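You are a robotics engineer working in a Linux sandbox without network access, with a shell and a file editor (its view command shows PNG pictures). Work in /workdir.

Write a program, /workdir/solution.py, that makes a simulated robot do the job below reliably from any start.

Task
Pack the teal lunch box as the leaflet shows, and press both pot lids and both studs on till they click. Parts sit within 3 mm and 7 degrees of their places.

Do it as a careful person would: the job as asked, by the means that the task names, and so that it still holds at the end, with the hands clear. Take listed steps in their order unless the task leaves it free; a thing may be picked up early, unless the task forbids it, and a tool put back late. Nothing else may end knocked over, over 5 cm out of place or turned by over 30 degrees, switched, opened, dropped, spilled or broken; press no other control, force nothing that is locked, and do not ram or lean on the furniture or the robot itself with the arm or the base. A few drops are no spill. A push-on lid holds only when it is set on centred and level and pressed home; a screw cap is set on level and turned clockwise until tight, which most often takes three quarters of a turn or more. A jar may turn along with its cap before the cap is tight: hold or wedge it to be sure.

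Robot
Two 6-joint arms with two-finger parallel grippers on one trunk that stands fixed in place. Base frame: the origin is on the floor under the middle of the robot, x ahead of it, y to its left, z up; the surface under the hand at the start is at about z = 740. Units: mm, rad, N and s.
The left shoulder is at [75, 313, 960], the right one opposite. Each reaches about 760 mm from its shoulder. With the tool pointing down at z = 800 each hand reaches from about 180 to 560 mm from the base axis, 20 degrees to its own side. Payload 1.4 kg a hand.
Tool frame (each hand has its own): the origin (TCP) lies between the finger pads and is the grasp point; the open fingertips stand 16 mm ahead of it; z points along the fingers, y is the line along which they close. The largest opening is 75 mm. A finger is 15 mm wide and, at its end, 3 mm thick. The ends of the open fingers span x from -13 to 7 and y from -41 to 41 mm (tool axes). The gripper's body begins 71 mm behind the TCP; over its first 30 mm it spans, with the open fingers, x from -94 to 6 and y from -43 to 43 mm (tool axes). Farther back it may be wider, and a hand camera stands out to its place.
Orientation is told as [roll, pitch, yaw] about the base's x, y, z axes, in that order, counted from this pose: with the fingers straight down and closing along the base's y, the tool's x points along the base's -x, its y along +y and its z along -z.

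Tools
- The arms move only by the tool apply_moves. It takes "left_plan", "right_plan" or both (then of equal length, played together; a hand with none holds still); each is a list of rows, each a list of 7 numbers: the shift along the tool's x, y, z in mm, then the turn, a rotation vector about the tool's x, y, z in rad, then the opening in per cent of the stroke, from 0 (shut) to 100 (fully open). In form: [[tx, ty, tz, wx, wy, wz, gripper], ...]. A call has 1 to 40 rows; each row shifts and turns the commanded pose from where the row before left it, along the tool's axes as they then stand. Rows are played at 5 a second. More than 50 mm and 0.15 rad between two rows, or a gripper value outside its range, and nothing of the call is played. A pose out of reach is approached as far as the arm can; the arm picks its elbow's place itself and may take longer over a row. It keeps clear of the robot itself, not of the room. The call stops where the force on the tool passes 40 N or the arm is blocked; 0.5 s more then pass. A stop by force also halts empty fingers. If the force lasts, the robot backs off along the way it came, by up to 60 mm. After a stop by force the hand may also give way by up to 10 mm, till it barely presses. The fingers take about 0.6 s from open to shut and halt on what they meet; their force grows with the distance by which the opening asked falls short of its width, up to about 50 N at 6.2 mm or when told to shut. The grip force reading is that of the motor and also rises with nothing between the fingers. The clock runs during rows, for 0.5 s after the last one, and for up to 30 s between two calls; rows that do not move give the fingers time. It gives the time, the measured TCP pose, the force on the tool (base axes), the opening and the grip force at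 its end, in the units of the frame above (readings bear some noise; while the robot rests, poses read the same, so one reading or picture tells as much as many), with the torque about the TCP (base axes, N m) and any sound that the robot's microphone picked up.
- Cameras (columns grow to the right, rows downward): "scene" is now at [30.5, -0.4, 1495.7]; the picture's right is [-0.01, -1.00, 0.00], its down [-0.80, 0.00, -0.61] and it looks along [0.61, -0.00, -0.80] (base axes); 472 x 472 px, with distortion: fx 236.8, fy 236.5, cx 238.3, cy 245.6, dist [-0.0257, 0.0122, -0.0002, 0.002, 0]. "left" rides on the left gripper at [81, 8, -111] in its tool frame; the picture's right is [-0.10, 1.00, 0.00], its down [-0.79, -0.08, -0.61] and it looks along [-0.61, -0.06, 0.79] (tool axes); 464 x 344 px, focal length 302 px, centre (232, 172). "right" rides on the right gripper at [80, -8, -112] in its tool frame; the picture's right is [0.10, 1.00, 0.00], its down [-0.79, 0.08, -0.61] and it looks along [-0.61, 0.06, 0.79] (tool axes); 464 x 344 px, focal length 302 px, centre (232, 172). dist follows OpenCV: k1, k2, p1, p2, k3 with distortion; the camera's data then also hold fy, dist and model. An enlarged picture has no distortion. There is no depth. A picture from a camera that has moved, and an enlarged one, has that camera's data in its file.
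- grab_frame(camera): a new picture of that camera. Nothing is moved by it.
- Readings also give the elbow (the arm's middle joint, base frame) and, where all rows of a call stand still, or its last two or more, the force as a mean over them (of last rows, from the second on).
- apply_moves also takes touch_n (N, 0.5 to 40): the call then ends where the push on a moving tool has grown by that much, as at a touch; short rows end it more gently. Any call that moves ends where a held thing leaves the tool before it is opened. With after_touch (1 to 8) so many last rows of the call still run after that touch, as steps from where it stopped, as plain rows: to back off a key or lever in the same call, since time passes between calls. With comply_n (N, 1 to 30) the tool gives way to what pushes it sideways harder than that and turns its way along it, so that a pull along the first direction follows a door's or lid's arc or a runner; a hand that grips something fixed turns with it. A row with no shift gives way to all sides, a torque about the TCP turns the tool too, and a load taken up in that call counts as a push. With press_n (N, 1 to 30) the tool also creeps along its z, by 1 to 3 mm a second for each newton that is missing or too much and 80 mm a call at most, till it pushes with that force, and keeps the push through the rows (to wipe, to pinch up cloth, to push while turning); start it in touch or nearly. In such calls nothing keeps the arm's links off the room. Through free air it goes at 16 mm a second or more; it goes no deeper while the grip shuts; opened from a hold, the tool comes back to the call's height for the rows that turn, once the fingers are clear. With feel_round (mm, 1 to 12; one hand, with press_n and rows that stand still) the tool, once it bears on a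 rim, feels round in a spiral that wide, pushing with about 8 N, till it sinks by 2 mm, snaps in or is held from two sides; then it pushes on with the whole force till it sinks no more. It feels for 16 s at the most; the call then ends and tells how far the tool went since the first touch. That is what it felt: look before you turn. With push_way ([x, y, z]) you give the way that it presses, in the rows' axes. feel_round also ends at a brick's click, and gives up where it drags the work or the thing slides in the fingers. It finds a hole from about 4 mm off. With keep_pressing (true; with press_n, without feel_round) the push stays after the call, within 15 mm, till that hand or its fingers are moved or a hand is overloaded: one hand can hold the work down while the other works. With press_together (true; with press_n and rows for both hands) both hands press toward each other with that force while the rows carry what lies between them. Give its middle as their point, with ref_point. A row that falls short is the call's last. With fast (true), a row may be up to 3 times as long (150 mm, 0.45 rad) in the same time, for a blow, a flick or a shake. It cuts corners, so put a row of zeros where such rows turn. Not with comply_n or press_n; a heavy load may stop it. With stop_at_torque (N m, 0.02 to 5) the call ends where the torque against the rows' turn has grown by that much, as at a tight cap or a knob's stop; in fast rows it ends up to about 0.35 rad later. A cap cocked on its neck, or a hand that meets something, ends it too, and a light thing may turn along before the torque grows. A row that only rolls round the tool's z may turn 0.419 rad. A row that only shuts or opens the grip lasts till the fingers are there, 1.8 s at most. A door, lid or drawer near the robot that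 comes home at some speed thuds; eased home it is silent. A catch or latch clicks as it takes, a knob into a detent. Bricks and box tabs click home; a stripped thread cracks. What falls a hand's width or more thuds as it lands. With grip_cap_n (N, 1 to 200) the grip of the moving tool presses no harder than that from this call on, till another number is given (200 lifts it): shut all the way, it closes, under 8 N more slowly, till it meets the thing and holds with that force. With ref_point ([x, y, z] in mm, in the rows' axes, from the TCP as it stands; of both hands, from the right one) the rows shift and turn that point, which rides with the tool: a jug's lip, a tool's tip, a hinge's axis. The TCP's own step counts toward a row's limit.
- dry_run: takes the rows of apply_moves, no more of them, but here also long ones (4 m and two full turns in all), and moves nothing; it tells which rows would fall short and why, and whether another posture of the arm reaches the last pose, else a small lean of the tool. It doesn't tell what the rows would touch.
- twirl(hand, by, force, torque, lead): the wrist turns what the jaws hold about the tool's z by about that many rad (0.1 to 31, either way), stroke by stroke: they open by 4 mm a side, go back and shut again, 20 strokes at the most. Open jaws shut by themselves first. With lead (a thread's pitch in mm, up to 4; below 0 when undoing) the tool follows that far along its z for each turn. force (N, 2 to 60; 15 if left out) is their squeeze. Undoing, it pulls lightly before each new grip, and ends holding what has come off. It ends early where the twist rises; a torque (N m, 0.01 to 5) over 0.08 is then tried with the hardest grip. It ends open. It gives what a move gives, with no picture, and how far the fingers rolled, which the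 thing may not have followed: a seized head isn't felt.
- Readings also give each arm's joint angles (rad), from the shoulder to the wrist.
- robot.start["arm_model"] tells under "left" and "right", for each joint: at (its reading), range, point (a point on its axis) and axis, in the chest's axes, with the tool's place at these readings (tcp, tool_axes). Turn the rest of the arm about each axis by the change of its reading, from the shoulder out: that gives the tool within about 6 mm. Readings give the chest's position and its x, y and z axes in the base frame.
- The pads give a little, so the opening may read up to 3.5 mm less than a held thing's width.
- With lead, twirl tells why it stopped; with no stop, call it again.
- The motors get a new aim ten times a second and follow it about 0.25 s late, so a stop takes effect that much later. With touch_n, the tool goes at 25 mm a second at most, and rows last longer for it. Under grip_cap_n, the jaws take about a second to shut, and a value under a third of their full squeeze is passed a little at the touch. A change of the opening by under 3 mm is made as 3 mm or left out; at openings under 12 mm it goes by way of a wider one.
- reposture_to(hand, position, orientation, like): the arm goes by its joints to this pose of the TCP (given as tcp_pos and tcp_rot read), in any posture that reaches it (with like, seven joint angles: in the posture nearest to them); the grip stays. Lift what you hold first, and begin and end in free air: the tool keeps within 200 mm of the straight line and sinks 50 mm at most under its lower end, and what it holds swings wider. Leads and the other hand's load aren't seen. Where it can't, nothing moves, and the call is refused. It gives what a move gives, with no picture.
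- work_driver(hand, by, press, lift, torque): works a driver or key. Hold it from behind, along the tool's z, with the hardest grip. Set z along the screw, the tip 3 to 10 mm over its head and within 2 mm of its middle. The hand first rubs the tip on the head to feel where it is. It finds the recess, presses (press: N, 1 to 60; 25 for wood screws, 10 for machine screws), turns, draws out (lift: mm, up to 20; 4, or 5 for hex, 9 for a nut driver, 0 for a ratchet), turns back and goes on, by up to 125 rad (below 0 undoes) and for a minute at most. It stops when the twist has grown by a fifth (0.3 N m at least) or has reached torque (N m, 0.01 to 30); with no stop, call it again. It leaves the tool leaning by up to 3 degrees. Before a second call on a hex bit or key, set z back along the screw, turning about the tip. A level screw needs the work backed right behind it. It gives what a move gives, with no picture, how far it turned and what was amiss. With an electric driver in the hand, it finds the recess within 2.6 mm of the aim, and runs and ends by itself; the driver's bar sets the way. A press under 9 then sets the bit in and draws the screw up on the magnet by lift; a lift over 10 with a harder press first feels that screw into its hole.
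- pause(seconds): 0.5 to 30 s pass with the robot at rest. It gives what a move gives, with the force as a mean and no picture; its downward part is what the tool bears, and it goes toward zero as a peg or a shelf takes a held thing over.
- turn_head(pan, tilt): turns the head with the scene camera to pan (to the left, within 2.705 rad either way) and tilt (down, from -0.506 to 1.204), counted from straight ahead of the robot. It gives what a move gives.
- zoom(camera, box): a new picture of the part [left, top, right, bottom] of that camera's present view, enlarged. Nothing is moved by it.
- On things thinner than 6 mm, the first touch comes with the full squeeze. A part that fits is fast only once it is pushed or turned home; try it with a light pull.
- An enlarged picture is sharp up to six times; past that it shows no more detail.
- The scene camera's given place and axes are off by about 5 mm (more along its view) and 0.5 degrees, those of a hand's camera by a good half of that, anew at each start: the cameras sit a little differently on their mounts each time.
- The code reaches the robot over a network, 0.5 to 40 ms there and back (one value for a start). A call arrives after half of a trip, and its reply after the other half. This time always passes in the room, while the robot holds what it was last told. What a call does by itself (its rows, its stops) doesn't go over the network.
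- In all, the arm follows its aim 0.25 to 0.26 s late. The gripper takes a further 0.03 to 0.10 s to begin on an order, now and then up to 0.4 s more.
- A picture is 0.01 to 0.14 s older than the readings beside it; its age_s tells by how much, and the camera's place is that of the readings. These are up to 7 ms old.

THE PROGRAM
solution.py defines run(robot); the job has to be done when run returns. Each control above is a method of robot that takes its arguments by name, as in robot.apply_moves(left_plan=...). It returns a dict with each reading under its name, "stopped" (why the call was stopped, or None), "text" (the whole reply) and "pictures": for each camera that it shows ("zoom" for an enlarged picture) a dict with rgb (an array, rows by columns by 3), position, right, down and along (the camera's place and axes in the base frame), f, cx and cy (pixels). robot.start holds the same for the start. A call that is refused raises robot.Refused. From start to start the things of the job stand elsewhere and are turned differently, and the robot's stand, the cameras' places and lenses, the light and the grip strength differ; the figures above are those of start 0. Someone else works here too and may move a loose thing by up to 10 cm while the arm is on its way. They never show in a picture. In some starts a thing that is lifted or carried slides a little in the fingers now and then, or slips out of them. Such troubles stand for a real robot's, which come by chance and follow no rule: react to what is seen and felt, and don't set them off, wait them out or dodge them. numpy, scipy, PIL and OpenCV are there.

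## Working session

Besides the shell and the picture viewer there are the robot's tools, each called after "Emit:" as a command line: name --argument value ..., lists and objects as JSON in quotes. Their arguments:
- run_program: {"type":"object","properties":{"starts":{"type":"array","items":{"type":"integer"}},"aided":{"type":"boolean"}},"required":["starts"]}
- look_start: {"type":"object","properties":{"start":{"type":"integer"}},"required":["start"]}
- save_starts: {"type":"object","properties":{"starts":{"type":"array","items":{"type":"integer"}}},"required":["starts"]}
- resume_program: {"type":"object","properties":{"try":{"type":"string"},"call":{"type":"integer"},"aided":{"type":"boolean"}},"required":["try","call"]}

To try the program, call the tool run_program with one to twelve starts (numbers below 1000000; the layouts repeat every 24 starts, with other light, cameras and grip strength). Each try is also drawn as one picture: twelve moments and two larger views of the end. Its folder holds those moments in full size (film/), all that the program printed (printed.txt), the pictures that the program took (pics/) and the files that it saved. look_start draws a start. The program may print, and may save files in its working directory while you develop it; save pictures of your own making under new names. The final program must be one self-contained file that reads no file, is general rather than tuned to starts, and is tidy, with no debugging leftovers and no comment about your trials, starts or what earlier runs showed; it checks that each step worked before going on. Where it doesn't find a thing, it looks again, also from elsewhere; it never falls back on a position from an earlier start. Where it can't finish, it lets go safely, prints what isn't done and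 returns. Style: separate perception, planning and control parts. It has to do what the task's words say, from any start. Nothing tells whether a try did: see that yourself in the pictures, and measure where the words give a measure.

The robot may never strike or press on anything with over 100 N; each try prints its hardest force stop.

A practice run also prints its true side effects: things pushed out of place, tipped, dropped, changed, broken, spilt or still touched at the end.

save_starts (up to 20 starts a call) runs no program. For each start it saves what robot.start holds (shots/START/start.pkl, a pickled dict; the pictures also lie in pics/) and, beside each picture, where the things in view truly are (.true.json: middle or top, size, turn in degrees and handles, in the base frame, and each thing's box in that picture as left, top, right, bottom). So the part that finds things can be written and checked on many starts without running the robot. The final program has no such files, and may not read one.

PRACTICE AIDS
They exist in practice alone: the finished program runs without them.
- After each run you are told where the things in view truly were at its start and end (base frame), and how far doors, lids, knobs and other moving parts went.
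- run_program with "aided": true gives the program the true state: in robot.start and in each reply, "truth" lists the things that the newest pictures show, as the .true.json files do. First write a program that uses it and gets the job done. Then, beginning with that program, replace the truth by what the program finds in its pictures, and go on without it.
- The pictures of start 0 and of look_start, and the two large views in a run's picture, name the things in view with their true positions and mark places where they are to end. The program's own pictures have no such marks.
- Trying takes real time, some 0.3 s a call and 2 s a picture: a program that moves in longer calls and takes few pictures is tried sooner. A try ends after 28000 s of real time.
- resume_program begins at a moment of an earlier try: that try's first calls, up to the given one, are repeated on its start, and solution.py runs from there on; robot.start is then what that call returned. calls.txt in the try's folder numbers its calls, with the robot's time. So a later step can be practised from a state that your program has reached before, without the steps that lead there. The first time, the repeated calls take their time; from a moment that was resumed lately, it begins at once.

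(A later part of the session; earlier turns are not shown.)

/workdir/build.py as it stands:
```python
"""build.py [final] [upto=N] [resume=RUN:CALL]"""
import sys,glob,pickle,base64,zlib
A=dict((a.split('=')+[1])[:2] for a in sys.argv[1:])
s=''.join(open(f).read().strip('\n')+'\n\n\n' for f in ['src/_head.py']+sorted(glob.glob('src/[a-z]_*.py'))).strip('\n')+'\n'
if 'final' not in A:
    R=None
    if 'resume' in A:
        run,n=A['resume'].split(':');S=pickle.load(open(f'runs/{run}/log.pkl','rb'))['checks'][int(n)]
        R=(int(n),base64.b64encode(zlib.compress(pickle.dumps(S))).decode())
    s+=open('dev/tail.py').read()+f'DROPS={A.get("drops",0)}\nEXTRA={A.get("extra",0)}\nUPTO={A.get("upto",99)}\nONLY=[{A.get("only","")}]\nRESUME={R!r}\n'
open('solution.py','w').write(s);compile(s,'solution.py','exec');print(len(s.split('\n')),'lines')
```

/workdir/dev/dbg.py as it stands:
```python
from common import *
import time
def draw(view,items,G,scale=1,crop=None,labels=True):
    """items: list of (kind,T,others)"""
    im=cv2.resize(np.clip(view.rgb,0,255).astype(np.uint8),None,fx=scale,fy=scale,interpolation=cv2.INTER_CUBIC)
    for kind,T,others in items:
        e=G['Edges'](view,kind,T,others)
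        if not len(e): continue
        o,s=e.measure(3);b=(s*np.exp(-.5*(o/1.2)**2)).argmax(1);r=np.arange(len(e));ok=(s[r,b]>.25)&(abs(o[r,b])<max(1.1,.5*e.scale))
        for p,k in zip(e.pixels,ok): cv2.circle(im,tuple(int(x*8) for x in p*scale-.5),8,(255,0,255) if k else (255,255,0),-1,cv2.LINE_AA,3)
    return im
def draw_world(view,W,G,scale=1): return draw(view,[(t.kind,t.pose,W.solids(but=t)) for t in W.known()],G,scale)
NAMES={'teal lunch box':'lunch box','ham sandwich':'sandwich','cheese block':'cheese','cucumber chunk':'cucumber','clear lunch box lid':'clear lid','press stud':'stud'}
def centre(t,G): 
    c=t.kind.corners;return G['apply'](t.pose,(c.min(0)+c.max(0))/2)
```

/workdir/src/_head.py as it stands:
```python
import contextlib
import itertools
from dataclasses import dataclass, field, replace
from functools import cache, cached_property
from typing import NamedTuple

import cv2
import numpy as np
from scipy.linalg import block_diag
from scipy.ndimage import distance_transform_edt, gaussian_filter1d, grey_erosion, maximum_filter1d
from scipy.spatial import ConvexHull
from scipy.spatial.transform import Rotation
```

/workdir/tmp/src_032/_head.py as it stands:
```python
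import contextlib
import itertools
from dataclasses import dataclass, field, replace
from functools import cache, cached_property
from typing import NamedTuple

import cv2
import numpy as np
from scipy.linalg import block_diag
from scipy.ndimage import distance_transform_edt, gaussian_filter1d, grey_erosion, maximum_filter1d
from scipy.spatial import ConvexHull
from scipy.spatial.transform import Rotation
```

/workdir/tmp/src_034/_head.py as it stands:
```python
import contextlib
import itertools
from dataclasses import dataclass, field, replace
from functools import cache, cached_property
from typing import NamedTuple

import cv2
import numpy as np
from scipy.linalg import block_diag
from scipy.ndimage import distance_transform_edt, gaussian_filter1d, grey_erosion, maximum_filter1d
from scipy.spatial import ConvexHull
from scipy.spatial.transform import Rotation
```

```bash
cd /workdir; cat src/c_parts.py
```

```text
# ----------------------------------------------------------------------------------------------
# The parts, as convex pieces in their own axes (mm)
# ----------------------------------------------------------------------------------------------

TABLE = 740.0
ROUND = 24  # a round part is treated as having this many like sides
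PEEL = "green pale"  # so thin a skin that the flesh shows just inside its edge


@dataclass(eq=False)
class Kind:
    """Shape, colours and handling of one kind of thing."""
    name: str
    size: tuple  # of the block or cylinder about the origin that the fingers take
    colours: str  # the names of those that its surface shows
    sides: int = 2  # how many turns about z leave it looking the same
    two_way: bool = True  # the same upside down
    topples: bool = True  # may lie on its side or its top even before it is handled
    squeeze: float = 25.0  # N
    outlines: list = field(default_factory=list)  # (corners, colour, style of the edge)
    solids: list = field(default_factory=list)  # (Solid, colour)
    seats: list = field(default_factory=list)  # (kind, pose) of what it is made to hold
    mark: np.ndarray = None  # rows of points on the one end that has oats on it or is hollow

    def solid(self, corners, colour=None):
        self.solids.append((Solid(corners), colour))
        return self

    def outline(self, corners, colour, style="outer"):
        self.outlines.append((corners, colour, style))
        return self

    def piece(self, corners, colour):
        return self.solid(corners, colour).outline(corners, colour)

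    def joined(self, parts):
        """The kind of thing that this one makes with other kinds in their poses on it."""
        whole = replace(self, outlines=list(self.outlines), solids=list(self.solids))
        for kind, T in parts:
            whole.outlines += [(apply(T, corners), colour, style) for corners, colour, style in kind.outlines]
            whole.solids += [(Solid(apply(T, solid.corners)), colour) for solid, colour in kind.solids]
        return whole

    def squashed(self, axis, share):
        """The same, pressed to a share of its width along an axis."""
        return replace(self, outlines=[], solids=[]).joined([(self, pose(np.eye(3) - (1 - share) * np.outer(axis, axis)))])

    @cached_property
    def corners(self):
        points = np.vstack([solid.corners for solid, _ in self.solids])
        return points[ConvexHull(points).vertices]

    @cached_property
    def skin(self):
        return np.vstack([surface_points(solid.corners, np.clip(self.radius / 8, 5, 10)) for solid, _ in self.solids])

    @property
    def soft(self):
        return self.squeeze == GENTLE

    @cached_property
    def radius(self):
        return np.linalg.norm(self.corners, axis=1).max()

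    @cached_property
    def symmetries(self):
        return np.array([spin(EZ, 360 * k / self.sides) @ spin(EX, flip)
                         for flip in (0, 180)[:1 + self.two_way] for k in range(self.sides)])

    @cached_property
    def rests(self):
        """The ways in which it can lie on a level top, upright first."""
        lying = [spin(EX, 90)] + [spin(EY, 90)] * (self.sides == 2) + [spin(EX, 180)] * (not self.two_way)
        return [T for T in [np.eye(4)] + lying if self.steadiness(T) > 0.15]

    def steadiness(self, T):
        """Its least width over its height, in a pose."""
        sizes = np.ptp(apply(T, self.corners), axis=0)
        return sizes[:2].min() / sizes[2]

    def odds(self, T):
        """A handicap for a pose in which a thing that stands steady is not upright."""
        if T[2, 2] > 0.5:
            return 0.0
        return -0.06 * (self.steadiness(np.eye(4)) > 0.5) if self.topples else -0.15

    def standing(self, T, level):
        """T raised or lowered so that the thing's lowest point is at that level."""
        return raised(T, level - apply(T, self.corners)[:, 2].min())

    def likest(self, goal, T):
        """Of all poses in which the thing looks as it does at the goal, the nearest to T."""
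        goal = max(goal @ self.symmetries, key=lambda other: np.sum(other[:3, :3] * T[:3, :3]))
        return pose(turn_onto(T[:3, 2], goal[:3, 2]) @ T[:3, :3], goal[:3, 3]) if self.sides == ROUND else goal


def brick(name, size, colour, edge, **traits):
    return Kind(name, size, colour, **traits).piece(block(*map(both, size), edge), colour)


def drum(name, width, height, colour, edge, **traits):
    kind = Kind(name, (width, width, height), colour, sides=ROUND, **traits)
    return kind.piece(cylinder(width / 2, both(height), edge, count=36), colour)


def hollow(radius, z):
    """Rings about the rim of a hollow end, from well inside to its outer edge."""
    return np.array([ring(radius + out, z, 48) for out in (-9, *np.arange(-5, 2.6, 0.5))])


def make_sandwich():
    kind = Kind("sandwich", (52, 52, 46), "crumb ham green", sides=4, squeeze=GENTLE)
    kind.piece(block(both(51), both(51), both(12), 2.0), "bread glare")
    for way in (-1, 1):
        kind.piece(block(both(51), both(51), sorted((way * 11, way * 23)), 3.1), "bread glare")
        kind.piece(np.vstack([rectangle(both(width), both(width), way * z, 1.0)
                              for width, z in ((53, 6.2), (53, 7.8), (52, 10.7))]), "ham green")
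        kind.outline(rectangle(both(49.4), both(49.4), way * 22.15, 2.2), "bread glare", "crease")
    return kind


def make_flapjack():
    kind = Kind("flapjack", (48, 32, 43), "brown", two_way=False, squeeze=GENTLE)
    kind.mark = np.array([[(x, y, 21.5) for x in range(-18, 19, 2)] for y in range(-10, 11, 2)])
    return kind.piece(block(*map(both, kind.size), 3.0), "brown crumb")


def make_cucumber():
    kind, skin = Kind("cucumber", (34.7, 34.7, 44), PEEL, ROUND, squeeze=GENTLE), cylinder(17.35, both(44), 0.0, count=36)
    kind.solid(skin, "green").outline(skin, PEEL)
    return kind.outline(ring(15.9, 22.05), "flesh glare").outline(ring(15.9, -22.05), "flesh glare")


def make_pot(colour, filling):
    kind = Kind(colour + " pot", (52, 52, 42), f"{colour} {filling}", ROUND, two_way=False, topples=False, squeeze=15.0)
    kind.piece(np.vstack([ring(26, 21), ring(24.7, -20), ring(23.7, -21)]), colour).mark = hollow(24.3, 21)
    return kind.outline(ring(24.3, 21.05), kind.colours, "crease")


def make_pot_lid(colour):
    return drum(colour + " pot lid", 58, 12, colour, 0.8, two_way=False, topples=False, squeeze=35.0, mark=hollow(26.5, -6))


def make_stud():
    kind = Kind("stud", (20, 20, 20), "lime", sides=ROUND, two_way=False, squeeze=40.0)
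    kind.piece(np.vstack([ring(r, z, 24) for r, z in ((10.5, 3), (10.5, 7.6), (7.5, 9.1), (3, 10))]), "lime green")
    kind.piece(cylinder(9.3, (-10, 3), count=24), "lime green")
    return kind.outline(ring(4.5, -10.05, 24), "lime", "dark")


def make_lid():
    """The clear lid; its origin is in the middle of the handle's bar."""
    kind = Kind("clear lid", (68.7, 13.2, 11.2), "lime", two_way=False, topples=False, squeeze=45.0)
    kind.piece(block(both(69.8), both(13.6), both(11.6), 3.3), "lime")
    kind.solid(block(both(217), both(146), (-LID_DROP, -19.6)), "clear")
    for way in (-1, 1):
        kind.piece(block(sorted((way * 25.1, way * 34.9)), both(13.6), (-19.6, -4.6), 1.0), "lime")
        kind.piece(cylinder(12, (-LID_DROP, EYELET - LID_DROP), centre=(way * PEG_X, 0), count=24), "lime")
    return kind


def make_box():
    """The lunch box; its origin is on the table under its middle, and x points to the pots' end."""
    kind = Kind("lunch box", (217.8, 146, RIM), "teal", sides=1, two_way=False, topples=False)
    shell = [rectangle(both(217.8 - 2 * inset), both(146 - 2 * inset), z, 6.0)
             for z, inset in ((0, 7), (0.9, 3.5), (3.5, 0.9), (7, 0), (RIM - 1.2, 0), (RIM, 1.2))]
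    kind.outline(np.vstack(shell), "teal")
    kind.outline(rectangle(both(211.9), both(140.6), RIM, 1.0), "teal", "dark")
    kind.solid(block(both(215), both(144), (0, FLOOR)), "teal")
    for x in (-41.9, -22.9, 42.1):
        kind.solid(block((x - 1.4, x + 1.4), both(141), (0, PARTITION)), "teal")
        kind.outline(rectangle((x - 1.4, x + 1.4), both(142), PARTITION), "teal", "bright")
    for way in (-1, 1):
        kind.solid(block(sorted((way * 105.9, way * 108.8)), both(144), (0, RIM)), "teal")
        kind.solid(block(both(215), sorted((way * 70.3, way * 73)), (0, RIM)), "teal")
        kind.piece(block(sorted((way * 107.6, way * 135)), both(27.4), (RIM - 5, RIM), 1.0, 1.5), "teal")
        kind.piece(np.vstack([cylinder(3.9, (RIM, PEG - 2), centre=(way * PEG_X, 0), count=16),
                              ring(2.6, PEG, 16, (way * PEG_X, 0))]), "teal")
        kind.outline(ring(30.3, COLLAR, centre=(POT_X, way * POT_Y)), "teal", "bright")
        kind.outline(ring(26.5, COLLAR, centre=(POT_X, way * POT_Y)), "teal", "dark")
        rings = np.array([ring(r, z, 10, (POT_X, way * POT_Y)) for r in (27.9, 30.3) for z in (FLOOR, COLLAR)])
        for k in range(10):
            kind.solid(rings[:, (k - 1, k)].reshape(-1, 3), "teal")
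    return kind


def make_board(name, sides):
    kind = Kind(name, (308.6, 228, BOARD), "white", sides=sides, two_way=False, topples=False)
    return kind.piece(block(both(308.6), both(228), (0, BOARD), 1.0), "white")


def make_food_board():
    """The board with the dividers' rack and the ice pack's stand."""
    kind = make_board("food board", sides=1)
    kind.piece(block((75.5, 149.2), (3.8, 96.2), (BOARD, 22.8)), "wood")
    kind.piece(block((-134.4, 15.2), (74.8, 102), (BOARD, 20.5)), "wood")
    kind.seats = [(DIVIDER, shift(112, y, 35)) for y in (15, 50, 85)] + [(ICE_PACK, shift(-60, 88.5, 35))]
    return kind


GENTLE = 3.5  # N, a squeeze that leaves no dent in soft food
FLOOR, COLLAR, PARTITION, RIM, PEG = 4.0, 15.6, 32.4, 34.0, 49.7  # heights in the box
BOARD, PEG_X, POT_X, POT_Y, LID_DROP, EYELET = 10.0, 122.1, 74.7, 35.0, 50.4, 3.8

DIVIDER = brick("divider", (60, 2.8, 49.4), "lime", 0.8)
ICE_PACK = brick("ice pack", (137.5, 14.8, 50), "blue", 3.0, squeeze=40.0)
CHEESE = replace(brick("cheese", (48, 32, 44), "yellow bread", 2.0, squeeze=GENTLE), colours="yellow butter")
SANDWICH, CUCUMBER, FLAPJACK = make_sandwich(), make_cucumber(), make_flapjack()
RED_POT, YELLOW_POT = make_pot("red", "jam"), make_pot("yellow", "bread")
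RED_LID, YELLOW_LID = make_pot_lid("red"), make_pot_lid("yellow")
STUD, CLEAR_LID, BOX = make_stud(), make_lid(), make_box()
FOOD_BOARD, LID_BOARD = make_food_board(), make_board("lid board", sides=2)


@dataclass(eq=False)
class Seat:
    """The place of one part, in the box or on the part in another seat."""
    kind: Kind
    pose: np.ndarray
    entry: float = 0.0  # of a close fit: how far above its place the part is first guided
    snap: float = 0.0  # of a push fit: how far above its place it begins to bear
    base: "Seat" = None

    def __str__(self):
        return self.kind.name

    @property
    def place(self):
        """Its pose in the box."""
        return self.pose if self.base is None else self.base.pose @ self.pose


def seat_in_box(kind, x, y, entry=0.0, yaw=0.0, level=FLOOR, snap=0.0):
    return Seat(kind, kind.standing(shift(x, y, 0) @ spin(EZ, yaw), level), entry, snap)


POTS = [seat_in_box(kind, POT_X, y, entry=11.6) for kind, y in ((RED_POT, -POT_Y), (YELLOW_POT, POT_Y))]
CONTENTS = [
    *(seat_in_box(DIVIDER, x, y, entry=30) for x, y in ((-74.6, 0), (9.6, 24), (9.6, -24))),
    seat_in_box(ICE_PACK, -32.4, 0, entry=30, yaw=90),
    *(seat_in_box(SANDWICH, -74.5, y) for y in (36.8, -36.8)),
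    *(seat_in_box(kind, 9.6, y) for kind, y in ((CHEESE, -48), (CUCUMBER, 0), (FLAPJACK, 48))),
    *POTS,
    *(Seat(lid, shift(0, 0, 18), 9.0, 2.0, pot) for lid, pot in zip((RED_LID, YELLOW_LID), POTS)),
]
LEAFLET = CONTENTS + [
    seat_in_box(CLEAR_LID, 0, 0, entry=16, level=RIM),
    *(seat_in_box(STUD, x, 0, entry=12, level=RIM + EYELET, snap=4.0) for x in (-PEG_X, PEG_X)),
]

COUNTER = np.array([(x, y, z) for z in (TABLE, 905) for x, y in (  # the kitchen's worktop, from the table's middle
    (500, -532), (20, -532), (-55, -550), (-112, -585), (-152, -650), (-175, -760), (-175, -1200), (500, -1200))])
PLATFORM = block((-200, 152), (-480, 480), (815, 895))  # the slab that carries the arms

# A finger from tip to root, in the tool's axes: z, least x, most x, inner face, outer face (y beyond the opening).
FINGER = np.array([(16, -3.5, 5.35, 0.2, 2.05), (14.5, -4.1, 6.15, -0.35, 2.65), (11, -5.4, 4.95, -0.9, 4.05),
                   (6, -10.4, 4.9, -0.75, 5.0), (0, -16.5, 4.9, -0.55, 6.05), (-8, -24.2, 5.2, 0.0, 7.15),
                   (-14, -29.4, 5.9, 0.3, 8.35), (-22, -35.9, 6.1, 0.7, 11.6), (-32, -44, 6.1, 1.1, 15.7),
                   (-42, -52.2, 5.75, 1.55, 20.4), (-50, -58.8, 4.55, 1.9, 24.4)])
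PALM = block((-94, 7), both(128), (-135, -52))
CAMERA = np.vstack([rectangle((0, x), both(44), z) for x, z in ((84, -94), (104, -120), (104, -135))])
WRIST = cylinder(45, (-215, -135), centre=(-44, 0), count=12)
STROKE = 75.0


def fingers(width, slices=(0, 2, 4, 6, 8, 10)):
    """The pieces of both fingers between those slices, at an opening."""
    return [np.array([(x, way * (width / 2 + y), z) for z, x0, x1, y0, y1 in FINGER[first:last + 1]
                      for x in (x0, x1) for y in (y0, y1)])
            for way in (-1, 1) for first, last in itertools.pairwise(slices)]


def make_fingertips():
    kind = Kind("fingertips", (60, STROKE, 40), "black")
    for piece in fingers(STROKE, range(8)):
        kind.piece(piece, "black")
    return kind


FINGERTIPS = make_fingertips()
```

```bash
cd /workdir; cat src/d_vision.py; cat dev/sv2.py
```

```text
# ----------------------------------------------------------------------------------------------
# Perception: fitting a thing's outline to a picture
# ----------------------------------------------------------------------------------------------

TABLE_TINT = np.array([180.0, 140.0, 100.0])  # pictures are balanced so that the table has this colour
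COLOURS = {  # hue (degrees), saturation and value, each as lowest, highest and the width of the fade beyond
    "teal": ((162, 197, 12), (0.25, 1, 0.12), (0.06, 9, 0.04)),
    "blue": ((201, 224, 6), (0.3, 1, 0.12), (0.25, 9, 0.1)),
    "lime": ((61, 105, 7), (0.45, 1, 0.2), (0.25, 9, 0.1)),
    "green": ((58, 125, 8), (0.42, 1, 0.2), (0.05, 0.75, 0.15)),
    "pale": ((52, 100, 6), (0.13, 0.42, 0.06), (0.35, 9, 0.1)),
    "flesh": ((50, 73, 7), (0.13, 0.42, 0.4), (0.26, 9, 0.08)),
    "red": ((-16, 16, 6), (0.4, 1, 0.2), (0.22, 9, 0.1)),
    "jam": ((-22, 8, 6), (0.4, 1, 0.2), (0.2, 9, 0.1)),
    "yellow": ((37, 54, 3), (0.52, 1, 0.16), (0.4, 9, 0.12)),
    "butter": ((34, 54, 2.5), (0.42, 0.6, 0.06), (0.9, 9, 0.08)),
    "brown": ((22, 34, 3), (0.72, 1, 0.14), (0.25, 0.9, 0.1)),
    "bread": ((34, 52, 3.5), (0.22, 0.68, 0.08), (0.4, 9, 0.1)),
    "crumb": ((34, 52, 2.5), (0.2, 0.42, 0.06), (0.7, 9, 0.1)),
    "glare": ((24, 50, 3), (0.17, 0.3, 0.04), (0.72, 9, 0.08)),
    "ham": ((-15, 20, 4), (0.3, 0.8, 0.1), (0.3, 1.1, 0.1)),
    "wood": ((26, 42, 4), (0.45, 0.9, 0.1), (0.35, 1.1, 0.1)),
    "white": ((-30, 330, 1), (0, 0.22, 0.07), (0.62, 9, 0.15)),
}


def window(x, low, high, fade):
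    return np.clip((x - low) / fade + 1, 0, 1) * np.clip((high - x) / fade + 1, 0, 1)


def likeness(rgb, colours):
    """How well (0 to 1) balanced colours fit any of the named ones."""
    hue, saturation, value = cv2.split(cv2.cvtColor(np.float32(rgb) / 255, cv2.COLOR_RGB2HSV))
    channels = (hue + 30) % 360 - 30, saturation, value
    return np.max([np.prod([window(x, *limits) for x, limits in zip(channels, COLOURS[colour])], axis=0)
                   for colour in colours.split()], axis=0)


@cache
def akin(colours, others):
    """Whether two sets of named colours can look the same."""
    return any(all(a[0] < b[1] and b[0] < a[1] for a, b in zip(COLOURS[one], COLOURS[other]))
               for one in colours.split() for other in others.split() if one in COLOURS and other in COLOURS)


def unveiled(profiles):
    """Rows of colours that are seen through the clear lid, as they would be without it."""
    return (profiles - 0.92 * profiles.min(axis=(1, 2), keepdims=True)) * 2.2


@dataclass(eq=False)
class View:
    """A picture without distortion, and where its camera is believed to be."""
    rgb: np.ndarray
    focal: float
    centre: np.ndarray
    pose: np.ndarray
    in_the_way: list = field(default_factory=list)  # the solids of the robot and its load, placed from the camera

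    @property
    def screens(self):
        return [(self.pose @ T, solid, colour) for T, solid, colour in self.in_the_way]

    def screen(self, solids):
        self.in_the_way += [(inverse(self.pose) @ T, solid, colour) for T, solid, colour in solids]

    @property
    def eye(self):
        return self.pose[:3, 3]

    def project(self, points):
        local = (points - self.eye) @ self.pose[:3, :3]
        return local[..., :2] / np.maximum(local[..., 2:], 1.0) * self.focal + self.centre, local[..., 2]

    def in_front(self, corners):
        """Of a convex piece, the part that lies in front of the camera."""
        depth = (corners - self.eye) @ self.pose[:3, 2] - 25.0
        front = depth > 0
        a, b = corners[front, None], corners[None, ~front]
        share = depth[front, None] / (depth[front, None] - depth[None, ~front])
        return np.vstack([corners[front], (a + (b - a) * share[..., None]).reshape(-1, 3)])

    def rays(self, pixels):
        """The steps along the pixels' lines of sight for one unit of depth."""
        flat = (np.asarray(pixels, float) - self.centre) / self.focal
        return flat @ self.pose[:3, :2].T + self.pose[:3, 2]

    def at_level(self, pixels, level):
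        rays = self.rays(pixels)
        return self.eye + rays * (level - self.eye[2]) / np.minimum(rays[..., 2:], -1e-3)

    def density(self, pixel):
        """Pixels to a millimetre, for a thing on the table that shows there."""
        return self.focal / self.project(self.at_level(pixel, TABLE + 20))[1]

    def covers(self, pixels, border=4):
        return ((pixels > border) & (pixels < np.array(self.rgb.shape[1::-1]) - border)).all(axis=-1)

    def sample(self, pixels):
        return cv2.remap(self.rgb, np.float32(pixels - 0.5), None, cv2.INTER_LINEAR, borderMode=cv2.BORDER_REPLICATE)


def placed_solids(kind, T):
    return [(T, solid, colour) for solid, colour in kind.solids]


def robot_solids(pieces, T=np.eye(4)):
    return [(T, Solid(piece), "robot") for piece in pieces]


def in_line(view, solids, middle, radius):
    """Those of the solids that may overlap a ball in the picture."""
    if not solids:
        return []
    offsets = np.array([T[:3, :3] @ solid.centre + T[:3, 3] for T, solid, _ in solids] + [middle]) - view.eye
    sizes = np.array([solid.radius for _, solid, _ in solids] + [radius]) + 20
    cones = np.arcsin(np.minimum(sizes / np.linalg.norm(offsets, axis=1), 1))
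    apart = np.arccos(np.clip(unit(offsets[:-1]) @ unit(offsets[-1]), -1, 1))
    return list(itertools.compress(solids, apart < cones[:-1] + cones[-1]))


def first_met(view, solids, points, margin=0.0, clear=False):
    """The colour of the first opaque (or clear) solid on each line of sight, and its distance over the point's."""
    colours, shares = np.full(len(points), "", object), np.full(len(points), np.inf)
    rays = unit(points - view.eye)
    for T, solid, colour in (item for item in solids if (item[2] == "clear") == clear):
        offset = apply(T, solid.centre) - view.eye
        near = np.flatnonzero(offset @ offset - (rays @ offset) ** 2 < (solid.radius + margin + 1) ** 2)
        if len(near):
            back = inverse(T)
            share = solid.entry(apply(back, view.eye), apply(back, points[near]), margin)
            first = share < shares[near]
            colours[near[first]], shares[near[first]] = colour, share[first]
    return colours, shares


def contour(view, corners, spacing):
    """Points along the outline of a convex piece as the camera sees it, and their outward normals in the picture."""
    corners = view.in_front(corners)
    pixels, depth = view.project(corners)
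    hull = cv2.convexHull(np.float32(pixels), returnPoints=False).ravel() if len(corners) else []
    if len(hull) < 3:
        return np.zeros((0, 3)), np.zeros((0, 2))
    following = np.roll(hull, -1)
    sides = pixels[following] - pixels[hull]
    lengths = np.linalg.norm(sides, axis=1)
    ends = np.cumsum(lengths)
    run = np.arange(spacing / 2, ends[-1], spacing)
    side = np.searchsorted(ends, run)
    a, b, share = hull[side], following[side], 1 - (ends[side] - run) / lengths[side]
    share = (share * depth[a] / (share * depth[a] + (1 - share) * depth[b]))[:, None]
    return corners[a] * (1 - share) + corners[b] * share, unit(sides[side, ::-1] * (1, -1))


class Edges:
    """The edge points that a thing in a given pose should show, and what the picture has across each of them."""

    def __init__(self, view, kind, T, others, coarse=False):
        self.view = view
        scale = view.focal / max(view.project(T[:3, 3])[1], 50.0)
        spacing = np.clip(kind.radius * scale / 12, 2.5, 7.0)
        outlines = [(*contour(view, apply(T, corners), spacing), colour, style)
                    for corners, colour, style in kind.outlines if style in ("outer", "crease") or not coarse]
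        points, normals = (np.vstack([outline[k] for outline in outlines]) for k in (0, 1))
        colours, styles = (np.repeat([outline[k] for outline in outlines], [len(o[0]) for o in outlines])
                           for k in (2, 3))
        pixels, depth = view.project(points)
        outer = styles == "outer"
        beside = view.eye + view.rays(pixels + 0.8 * normals * outer[:, None]) * (depth[:, None] - 1.5)
        keep, blends = view.covers(pixels), np.zeros(len(points), bool)  # blends: a like colour lies behind
        own, screens = placed_solids(kind, T), view.screens
        for solids, margin in ((screens, 1.5), (own, -0.2), (others, 0.3)):
            met, share = first_met(view, solids, beside[keep], margin)
            blends[keep] |= outer[keep] & np.fromiter(map(akin, met, colours[keep]), bool)
            keep[keep] = (share > 1) & ~((met == colours[keep]) & outer[keep] & (solids is own))
        keep &= ~blends | (colours != PEEL)
        if len({colour for _, colour in kind.solids}) > 1:  # a piece of which a mere sliver shows has no clear edge
            met, _ = first_met(view, own, view.eye + view.rays(pixels - 3 * normals)[keep])
            keep[keep] = met == colours[keep]
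        self.pixels, self.normals, self.colours, self.styles, self.blends = (
            a[keep] for a in (pixels, normals, colours, styles, blends))
        self.veiled = first_met(view, screens + own + others, beside[keep], clear=True)[1] < 1
        self.scale, self.unlit = scale, None  # unlit: too dark to tell, once it is measured
        across = self.normals @ view.pose[:3, :2].T
        lean = np.sum(self.normals * (self.pixels - view.centre), axis=1, keepdims=True) / view.focal
        gradient = (across - lean * view.pose[:3, 2]) * view.focal / depth[keep, None]
        self.jacobian = np.c_[gradient, np.cross(points[keep] - T[:3, 3], gradient)]  # pixels per nudge of T

    def __len__(self):
        return len(self.pixels)

    def measure(self, reach):
        """Offsets across each edge point (pixels), and how much each of them looks like that edge (0 to 1)."""
        steps = np.arange(-int(2 * reach) - 7, int(2 * reach) + 8) / 2
        lines = self.pixels[:, None] + steps[:, None] * self.normals[:, None]
        along = self.normals[:, None, ::-1] * (1, -1)
        profile = sum(self.view.sample(lines + k * along) for k in (-1.2, 0, 1.2)) / 3
        self.unlit = profile[:, len(steps) // 2 - 6:len(steps) // 2 + 7].max(axis=(1, 2)) < 50
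        profile[self.veiled] = unveiled(profile[self.veiled])
        slope = 2 * gaussian_filter1d(profile, 1.4, axis=1, order=1)
        inner, outer = (sum(np.roll(profile, way * k, axis=1) for k in (3, 4, 5, 6)) / 4 for way in (1, -1))
        strength, match = np.linalg.norm(slope, axis=2), np.zeros(profile.shape[:2])
        for colour, style in set(zip(self.colours, self.styles)):
            rows = (self.colours == colour) & (self.styles == style)
            if colour == "black":
                match[rows] = window(inner[rows].max(2) / (outer[rows].max(2) + 1), 0, 0.62, 0.15) * window(
                    np.ptp(inner[rows], axis=2), 0, 45, 15) * window(outer[rows].max(2), 70, 999, 25)
                continue
            inside = likeness(inner[rows], colour)
            outside = likeness(outer[rows], colour.replace("bread", "crumb"))  # shaded wood is like bread
            if style == "outer":
                match[rows] = inside * (1 - np.where(self.blends[rows, None], 0.3, 0.8) * outside)
            elif style == "crease":
                match[rows] = inside
            else:
                match[rows] = inside * outside
                strength[rows] = np.maximum(slope[rows].sum(axis=2) * (-0.55 if style == "bright" else 0.55), 0)
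        before, after = np.roll(strength, 1, axis=1), np.roll(strength, -1, axis=1)
        peak = (strength >= before) & (strength > after)
        offsets = steps + 0.25 * (before - after) / np.minimum(before - 2 * strength + after, -1e-6) * peak
        score = peak * match * window(strength, 5, 999, 3.5) * (0.6 + 0.4 * np.minimum(strength / 25, 1))
        return offsets[:, 7:-7], score[:, 7:-7]


@dataclass(eq=False)
class Fit:
    """A pose fitted to a picture. The picture's cost of a nudge x of it is x.information.x - 2 pull.x."""
    pose: np.ndarray
    quality: float = 0.0  # the share of its edge points that the picture bears out
    count: int = 0
    information: np.ndarray = None
    pull: np.ndarray = None
    surprise: float = 0.0  # its squared distance from the expected pose, in deviations

    @property
    def support(self):
        """The edge points that it explains beyond chance, less a toll for being unlikely."""
        return (self.quality - 0.2) * self.count - 4 * np.log1p(self.surprise / 4)

    @property
    def sound(self):
        """Whether it is taken for the thing; the more edge points, the smaller a share of them will do."""
        return self.quality > min(0.5, 0.33 + 17 / (self.count + 1))


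def fit_outline(view, kind, expected, spread, others, start=None):
    """The likeliest pose of a thing, given the picture and a prior of that mean and covariance."""
    T, stiffness = expected if start is None else start, np.linalg.inv(spread)
    others, reach = in_line(view, others, T[:3, 3], kind.radius), None
    for _ in range(6):
        edges = Edges(view, kind, T, others, coarse=reach is None or reach > 6)
        if len(edges) < 10:
            return Fit(T, count=len(edges))
        J, rows = edges.jacobian, np.arange(len(edges))
        finest = max(1.5, 0.7 * edges.scale)
        reach = reach or np.clip(2.5 * np.sqrt(np.sum(J @ spread * J, axis=1).mean()), 2 * finest, 24)
        offsets, score = edges.measure(reach + 1)
        step, drift = np.zeros(6), difference(T, expected)
        for width in np.maximum(reach * np.array([0.7, 0.55, 0.4, 0.3]), 0.6 * finest):
            misses = offsets - (J @ step)[:, None]
            best = (score * np.exp(-0.5 * (misses / width) ** 2)).argmax(axis=1)
            offset, miss, found = offsets[rows, best], misses[rows, best], score[rows, best]
            weight = found / (1 + (2 * miss / width) ** 2) / (0.7 * width) ** 2
            information = J.T @ (J * weight[:, None])
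            step = np.linalg.solve(information + stiffness, J.T @ (weight * offset) - stiffness @ drift)
        T, miss = nudged(T, step), offset - J @ step
        if reach <= finest:
            break
        reach = max(reach / 2, finest)
    borne_out = window(found, 0.35, 1, 0.25) * window(np.abs(miss), 0, 0.45 * finest, 0.45 * finest)
    share = np.where(edges.unlit, 0.15, np.where(edges.blends | (edges.styles != "outer"), 0.4, 1.0))
    drift = difference(T, expected)
    return Fit(T, borne_out @ share / (share.sum() + 3), len(edges), information, J.T @ (weight * miss),
               drift @ stiffness @ drift)


def best_fit(view, kind, expected, spread, others, tries):
    """Fit from the expected pose and, while that leaves doubt, from so many other likely poses."""
    best, chance = fit_outline(view, kind, expected, spread, others), np.random.default_rng(0)
    for k in range(tries if best.count >= 10 else 0):
        if best.quality < 0.8:
            start = nudged(best.pose if k % 2 else expected, chance.multivariate_normal(np.zeros(6), 0.4 * spread))
            best = max(best, fit_outline(view, kind, expected, spread, others, start), key=lambda fit: fit.support)
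    return best


def oats(rgb):
    """Above zero if the colours on a flapjack's face show the oats."""
    return 0.75 - likeness(rgb, "brown").mean()


def groove(rgb):
    """Above zero if the colours on rings about a rim show a hollow: shade within it, and a brighter edge."""
    light, chroma = rgb.sum(axis=2) + 1, np.ptp(rgb, axis=2) + 10
    shade, edge = 1 - light[1:9].min(axis=0) / light[0], (1 - np.minimum.accumulate(chroma[1:]) / chroma[1:]).max(axis=0)
    return np.median(shade) + min(np.median(edge), 0.12) - 0.15


def right_way_round(view, kind, T, others):
    """T, or T turned end for end, whichever the picture shows by the mark on one end of the thing."""
    def shown(T):
        points, (test, least) = apply(T, kind.mark), (oats, 0.2) if kind is FLAPJACK else (groove, 0.4)
        pixels, _ = view.project(points)
        seen = view.covers(pixels).all(axis=0) & (first_met(view, view.screens + others, points[-1], 1.0)[1] > 1)
        facing = unit(points.mean(axis=(0, 1)) - T[:3, 3]) @ unit(view.eye - T[:3, 3])
        return test(view.sample(pixels)[:, seen]) if facing > least and seen.mean() > 0.5 else 0.0

    return T if kind.mark is None else max(T, T @ spin(EX, 180), key=shown)


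def silhouette(view, kind, T, shape, origin=(0, 0), scale=1.0, own=False):
    """A mask of the thing in a part of the picture; with own, less the wooden pieces."""
    mask = np.zeros(shape, np.uint8)
    for corners, colour, style in kind.outlines:
        pixels, _ = view.project(view.in_front(apply(T, corners)))
        if style == "outer" and len(pixels) and np.ptp(corners, axis=0).all():
            hull = cv2.convexHull(np.int32(((pixels - origin) * scale - 0.5) * 8))
            cv2.fillConvexPoly(mask, hull, int(not own or colour != "wood"), shift=3)
    return mask


def blobs_of(view, kind, evidence):
    """Patches in a map of a thing's colours that are large enough for it, as their middles and half sizes."""
    mask = cv2.morphologyEx(np.uint8(evidence > 0.5), cv2.MORPH_OPEN, np.ones((3, 3), np.uint8))
    _, labels, stats, middles = cv2.connectedComponentsWithStats(mask)
    for label, (left, top, width, height, area) in enumerate(stats[1:], 1):
        density = view.density(middles[label])
        least = 0.25 * np.prod(sorted(kind.size)[:2]) * density ** 2
        if area > least:
            pixels = np.argwhere(labels[top:top + height, left:left + width] == label)[:, ::-1]
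            parts = np.ceil(np.array([width, height]) / (3.2 * kind.radius * density))  # one that is too large is split
            cells = np.int32(pixels * parts / (width, height)) @ (1, 1000)
            for part in (pixels[cells == cell] + (left, top) for cell in np.unique(cells)):
                if len(part) > least:
                    yield (part.min(axis=0) + part.max(axis=0)) / 2, np.ptp(part, axis=0) / 2


class Patch:
    """The part of a map of a thing's colours about one blob, to be matched with the thing's silhouettes."""

    def __init__(self, view, kind, evidence, middle, extent):
        self.view, self.kind, self.middle, density = view, kind, middle, view.density(middle)
        self.scale = min(1.0, 44 / (np.sqrt(np.prod(sorted(kind.size)[1:])) * density))
        self.half = int(1.25 * kind.radius * density * self.scale) + 4
        size = np.int32(2 * (extent * self.scale + 1.3 * self.half)) + 1
        self.origin = middle - size / 2 / self.scale
        M = np.c_[np.eye(2) * self.scale, -self.origin * self.scale + (self.scale - 1) / 2]
        self.map = cv2.warpAffine(cv2.blur(evidence, (int(1 / self.scale + 0.5),) * 2), M, tuple(size))

    def match(self, turned, ground):
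        """How well the thing matches in that turn, and its pose on the ground where it matches best."""
        view, half, height = self.view, self.half, self.kind.standing(turned, 0)[2, 3]
        spot = view.at_level(self.middle, ground(view.at_level(self.middle, TABLE + height)) + height)
        inside = silhouette(view, self.kind, pose(turned[:3, :3], spot), (2 * half,) * 2,
                            self.middle - half / self.scale, self.scale, own=True)
        around = cv2.dilate(inside, np.ones((7, 7), np.uint8)) - inside
        template = np.float32(inside / max(inside.sum(), 1) - 0.8 * around / max(around.sum(), 1))
        _, score, _, corner = cv2.minMaxLoc(cv2.matchTemplate(self.map, template, cv2.TM_CCORR))
        pixel = self.origin + (np.array(corner) + half) / self.scale
        return score, pose(turned[:3, :3], view.at_level(pixel, ground(view.at_level(pixel, spot[2])) + height))

    def best(self, turns, ground, count):
        """The best matches among those turns that are unlike each other, as (score, pose)."""
        found = []
        for score, T in sorted((self.match(turned, ground) for turned in turns), key=lambda match: -match[0]):
            if score > 0.15 and len(found) < count and all(gap(T, self.kind.likest(U, T))[1] > 25 for _, U in found):
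                found.append((score, T))
        return found

    def resting(self, rests, ground):
        """The best matches for each of those ways of resting."""
        kind, found = self.kind, []
        for rest in rests:
            span = 360 / kind.sides if abs(rest[2, 2]) > 0.5 else 180 if kind.two_way else 360
            found += self.best([spin(EZ, yaw) @ rest for yaw in np.arange(0, span, 10 if span > 20 else 20)], ground, 2)
        return found
"""sv2.py RUN[:n]... : redo a survey (first one by default), compare with truth"""
from rp import *
import time
for a in sys.argv[1:]:
    if '=' in a or a in('v','show'): continue
    name,_,n=a.partition(':');R=Run(name);n=int(n) if n else min(k for k in R.looks if R.looks[k]['hand']=='scene')
    t0=time.process_time();j,v=R.redo(n);dt=time.process_time()-t0;W=j.world
    truth={}
    for k in range(n,j.robot.n+1):
        for u in R.calls[k].get('truth') or []: truth[(u['name'],tuple(u['centre']))]=u
    j.robot.truth=list(truth.values());out=[]
    for t in W.loose():
        if t.pose is None: out.append(short(t)+':LOST');continue
        e=error(t,t.pose);m=re.search(r'ERR\[(.*)\] tilt (\d+)/(\S+)',e)
        if m and t.kind is not STUD or m and np.linalg.norm(np.array(m[1].split(),float))<40:
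            d=np.array(m[1].split(),float);tt=float(m[3]);tilt=np.degrees(np.arccos(np.clip(t.pose[2,2],-1,1)))
            if t.kind.two_way: tilt,tt=min(tilt,180-tilt),min(tt,180-tt)
            if np.linalg.norm(d)>(4.5) or abs(tilt-tt)>5 or 'v' in sys.argv: out.append(f'{short(t)}:{d.round()} {tilt:.0f}/{tt:.0f}')
    print(a,'%.0fs'%dt,' '.join(out),flush=True)
    if 'show' in sys.argv: cv2.imwrite('../tmp/a.png',draw(v,[(t.kind,t.pose,W.solids(but=t)) for t in W.known()],globals(),1)[:,:,::-1])
```

```bash
cd /workdir; python3 build.py >/dev/null; cd dev; export OMP_NUM_THREADS=1; (python3 sv2.py 036_start{96,97,98,99,100,101} > ../tmp/o1.txt 2>&1 &  python3 sv2.py 036_start{102,103,104,105,106,107} > ../tmp/o2.txt 2>&1; wait); cat ../tmp/o1.txt ../tmp/o2.txt | cut -c1-300; cat rp.py | head -120
```

```text
036_start96 73s lunbox:LOST fooboa:LOST div1:LOST div2:LOST redpot:LOST yelpot:LOST yelpotlid:LOST fla:LOST cuc:LOST san0:LOST san1:LOST
036_start97 86s lunbox:LOST fooboa:LOST div1:LOST div2:LOST redpot:LOST yelpot:LOST yelpotlid:LOST cuc:LOST san0:LOST san1:LOST
036_start98 72s lunbox:LOST fooboa:LOST lidboa:LOST icepac:LOST div0:LOST div1:LOST div2:LOST redpot:LOST yelpot:LOST yelpotlid:LOST fla:LOST cuc:LOST san0:LOST san1:LOST
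036_start99 106s lunbox:LOST fooboa:LOST lidboa:LOST clelid:LOST div1:LOST div2:LOST redpot:LOST yelpot:LOST cuc:LOST san0:LOST san1:LOST che:LOST
036_start100 81s lunbox:LOST fooboa:LOST lidboa:LOST div0:LOST div1:LOST div2:LOST redpot:LOST yelpot:LOST yelpotlid:LOST cuc:LOST san0:LOST san1:LOST che:LOST
036_start101 84s lunbox:LOST fooboa:LOST div1:LOST div2:LOST redpot:LOST yelpot:LOST cuc:LOST san0:LOST san1:LOST che:LOST
036_start102 85s lunbox:LOST fooboa:LOST div2:LOST redpot:LOST yelpot:LOST yelpotlid:LOST fla:LOST cuc:LOST san0:LOST san1:LOST
036_start103 78s lunbox:LOST fooboa:LOST yelpot:LOST yelpotlid:LOST cuc:LOST san0:LOST san1:LOST
036_start104 69s lunbox:LOST fooboa:LOST lidboa:LOST icepac:LOST div1:LOST div2:LOST redpot:LOST yelpot:LOST cuc:LOST san0:LOST san1:LOST
036_start105 79s lunbox:LOST fooboa:LOST lidboa:LOST icepac:LOST div1:LOST div2:LOST redpot:LOST yelpot:LOST yelpotlid:LOST cuc:LOST san1:LOST che:LOST
036_start106 89s lunbox:LOST fooboa:LOST div2:LOST redpot:LOST yelpotlid:LOST cuc:LOST san0:LOST san1:LOST
036_start107 77s lunbox:LOST fooboa:LOST div2:LOST redpot:LOST yelpot:LOST cuc:LOST san0:LOST san1:LOST che:LOST
"""replay tools: rp.py RUN n n ... [redo] -> overlay of looks in tmp/a.png"""
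from dbg import *
load_src(*[os.path.basename(f)[:-3] for f in sorted(glob.glob('/workdir/src/[a-z]_*.py'))],g=globals())
exec(open('/workdir/dev/tail.py').read())
class Run:
    def __init__(s,name):
        s.dir='/workdir/runs/'+name;s.log=pickle.load(open(s.dir+'/log.pkl','rb'));s.calls={c['n']:c for c in s.log['calls']};s.looks=s.log['looks']
        s.files=sorted(f for f in glob.glob(s.dir+'/pics/*.png') if not os.path.basename(f).startswith('000'));s.files.sort(key=lambda f:int(os.path.basename(f).split('_')[0]))
        ns=[n for n,c in s.calls.items() if c['pictures']];s.file=dict(zip(ns,s.files[-len(ns):]))
    def reply(s,n):
        c=dict(s.calls[n]);c['pictures']={k:{**p,'rgb':cv2.imread(s.file[n])[:,:,::-1].copy()} for k,p in c['pictures'].items()};return c
    def job(s,n,which='state'):
        class Fake:
            Refused=RuntimeError;start=None;t=0;truth=None
            def __getattr__(f,name):
                def call(**kw): f.n+=1;r=s.reply(f.n);f.truth=r.get('truth');return r
                return call
        f=Fake();f.n=n-1
        return restore(f,s.looks[n][which] if n in s.looks and which!='check' else s.log['checks'][n])
    def redo(s,n):
        j=s.job(n);h=s.looks[n]['hand']
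        if 'thing' in s.looks[n]: j.eyes.inspect(j.world.things[s.looks[n]['thing']]);v=j.eyes.last
        elif h=='scene':
            got=[];old=j.eyes.enlarged;j.eyes.enlarged=lambda *a: got.append(old(*a)) or got[-1];j.eyes.survey();v=got[0]
        else: j.eyes.look(j.arms[h],**{x:j.arms.get(y,y) for x,y in s.looks[n]['k'].items()});v=j.eyes.last
        return j,v
    def overlay(s,n,scale=1):
        j,v=s.redo(n);h=s.looks[n]['hand'];W=j.world;items=[(t.kind,t.pose,W.solids(but=t)) for t in W.known()]
        im=draw(v,items,globals(),scale)
        if h!='scene':
            a=j.arms[h];tool=v.pose@inverse(a.mount.eye)
            if a.load is not None or s.looks[n]['k'].get('gauge'):
                v2=View(im.astype(np.float32) if scale==1 else cv2.resize(im,None,fx=1/scale,fy=1/scale,interpolation=cv2.INTER_AREA).astype(np.float32),v.focal,v.centre,v.pose);v2.rgb=v.rgb
                if a.load is not None: v2.in_the_way=v.in_the_way[:-len(a.load.kind.solids)];it=(a.load.kind,tool@a.load.grip,W.solids())
                else: it=(FINGERTIPS,tool,[])
                i2=draw(v2,[it],globals(),scale);base=draw(v2,[],globals(),scale);m=(i2!=base).any(2);im[m]=i2[m]
        return im
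if __name__=='__main__':
    R=Run(sys.argv[1]);ns=[int(a) for a in sys.argv[2:] if a.isdigit()];o=dict(a.split('=') for a in sys.argv[2:] if '=' in a)
    show([R.reply(n)['pictures'].popitem()[1]['rgb'] if 'raw' in sys.argv else R.overlay(n,int(o.get('s',1))) for n in ns],cols=int(o.get('c',3)),labels=ns)
    if 'v' in sys.argv: print('\n'.join(TRACE))
```

```bash
cd /workdir; cat build.py; grep -n -i "extra" -A12 dev/tail.py | head -80; ls runs/036_start96/pics | head -20; ls runs/026_start48/pics | head -20
```

```text
"""build.py [final] [upto=N] [resume=RUN:CALL]"""
import sys,glob,pickle,base64,zlib
A=dict((a.split('=')+[1])[:2] for a in sys.argv[1:])
s=''.join(open(f).read().strip('\n')+'\n\n\n' for f in ['src/_head.py']+sorted(glob.glob('src/[a-z]_*.py'))).strip('\n')+'\n'
if 'final' not in A:
    R=None
    if 'resume' in A:
        run,n=A['resume'].split(':');S=pickle.load(open(f'runs/{run}/log.pkl','rb'))['checks'][int(n)]
        R=(int(n),base64.b64encode(zlib.compress(pickle.dumps(S))).decode())
    s+=open('dev/tail.py').read()+f'DROPS={A.get("drops",0)}\nEXTRA={A.get("extra",0)}\nUPTO={A.get("upto",99)}\nONLY=[{A.get("only","")}]\nRESUME={R!r}\n'
open('solution.py','w').write(s);compile(s,'solution.py','exec');print(len(s.split('\n')),'lines')
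35:                extra = [l for l in r['text'].split('\n') if l.strip() and not re.match(r'(time|left|right|chest|head pan|.*stops so far)', l) and l != r['stopped']]
36:                if o or extra or r['stopped']: say(f'   #{s.n} {r["time"]}s', o, 'w', r[h + '_gripper_width'], 'g', r[h + '_grasp_force'], 'F', r[h + '_ft_force'], 'STOP ' + r['stopped'] if r['stopped'] else '', ' | '.join(extra)[:420])
37-            return r
38-        return call
39-def snapshot(j):
40-    T = j.world.things
41-    return pickle.loads(pickle.dumps(dict(things=[{k: v for k, v in vars(t).items() if k != 'kind'} for t in T],
42-        mounts={h: {k: v for k, v in vars(a.mount).items() if k != 'kinematics'} for h, a in j.arms.items()},
43-        arms={h: {**{k: v for k, v in vars(a).items() if k not in ('robot', 'mount', 'load', 'watch')}, 'load': None if a.load is None else T.index(a.load)} for h, a in j.arms.items()},
44-        over=None if j.eyes.overview is None else (j.eyes.overview.rgb.shape, j.eyes.overview.focal, j.eyes.overview.centre, j.eyes.overview.pose), leeway=list(j.leeway.values()),
45-        unclear=[T.index(t) for t in j.eyes.unclear], head=vars(j.eyes.head), tints=j.eyes.tints, done={LEAFLET.index(s): T.index(t) for s, t in j.done.items() if t in T},
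46-        start={**{k: v for k, v in j.robot.start.items() if k.endswith(('_tcp_pos', '_tcp_rot', '_width'))}, 'pictures': {c: {k: v for k, v in p.items() if k != 'rgb'} for c, p in j.robot.start['pictures'].items()}})))
47-def restore(robot, S):
48-    global JOB
--
187:    if r and EXTRA == 1:
188-        arm = j.use('left'); T = shift(680, j.world.box.pose[1, 3] + 25, 905) @ spin(EY, -66) @ pose(DOWN); j.travel(arm, T); arm.move([T]); j.robot.grab_frame(camera='left')
189-        for v in (20, 70, 120):
190-            for u in (90, 160, 230, 300): j.robot.zoom(camera='left', box=[u, v, u + 78, v + 58])
191-    return r
192-def run(robot):
193-    global JOB
194-    spy = Spy(robot, RESUME[0] if RESUME else 0)
195-    if DROPS:
196-        rng = np.random.default_rng(int(abs(robot.start['pictures']['scene']['position'][0]) * 1000)); seats = [k for k in (ONLY or range(3, 16)) if k < UPTO]
197-        SLIPS.update({int(k): int(rng.integers(3, 19)) for k in rng.permutation(seats)[:DROPS]}); say('drops', SLIPS)
198-    try:
199-        if RESUME: job = restore(spy, pickle.loads(zlib.decompress(base64.b64decode(RESUME[1]))))
--
201:        if EXTRA == 2: job.eyes.face_table(); job.clear(); LOOKS[spy.n + 1] = dict(state=snapshot(JOB), hand='scene'); job.eyes.enlarged(block((140, 780), (-620, 720), (TABLE, TABLE + 50)), 3.75); robot.turn_head(pan=2.6, tilt=-0.4); robot.grab_frame(camera="scene"); return
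202-        if RESUME: job.prepare = lambda: True
203-        unpack = job.world.unpack; job.world.unpack = lambda t: unpack(t) if t in job.world.things else None
204-        if UPTO < 14 or ONLY or RESUME and len(job.done) > 13: job.review = lambda: True
205-        job.done.update({s: Thing(s.kind) for k, s in enumerate(LEAFLET) if s not in job.done and (k >= UPTO or ONLY and k not in ONLY)})
206-        old = job.persist; job.ATTEMPTS = 9; failed = []
207-        def persist(step, *a):
208-            if a and a[0] in failed: job.done[a[0]] = Thing(a[0].kind, packed=a[0].pose)
209-            r = old(step, *a)
210-            if not r and a and len(failed) < 3: say('GIVE UP', a[0]); failed.append(a[0]); print('GAVE UP', a[0]); old(job.retire); job.done[a[0]] = Thing(a[0].kind, packed=a[0].pose); return True
211-            return r
212-        job.persist = persist
213-        if not job.do(): say('END NOT DONE'); print('Not done:', [str(s) for s in LEAFLET if s not in job.done])
000_left.json
000_left.png
000_right.json
000_right.png
000_scene.json
000_scene.png
002_scene.json
002_scene.png
004_zoom.json
004_zoom.png
005_zoom.json
005_zoom.png
006_zoom.json
006_zoom.png
007_zoom.json
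007_zoom.png
008_zoom.json
008_zoom.png
009_zoom.json
009_zoom.png
000_left.json
000_left.png
000_right.json
000_right.png
000_scene.json
000_scene.png
002_scene.json
002_scene.png
006_zoom.json
006_zoom.png
007_zoom.json
007_zoom.png
008_zoom.json
008_zoom.png
009_zoom.json
009_zoom.png
010_zoom.json
010_zoom.png
011_zoom.json
011_zoom.png
```

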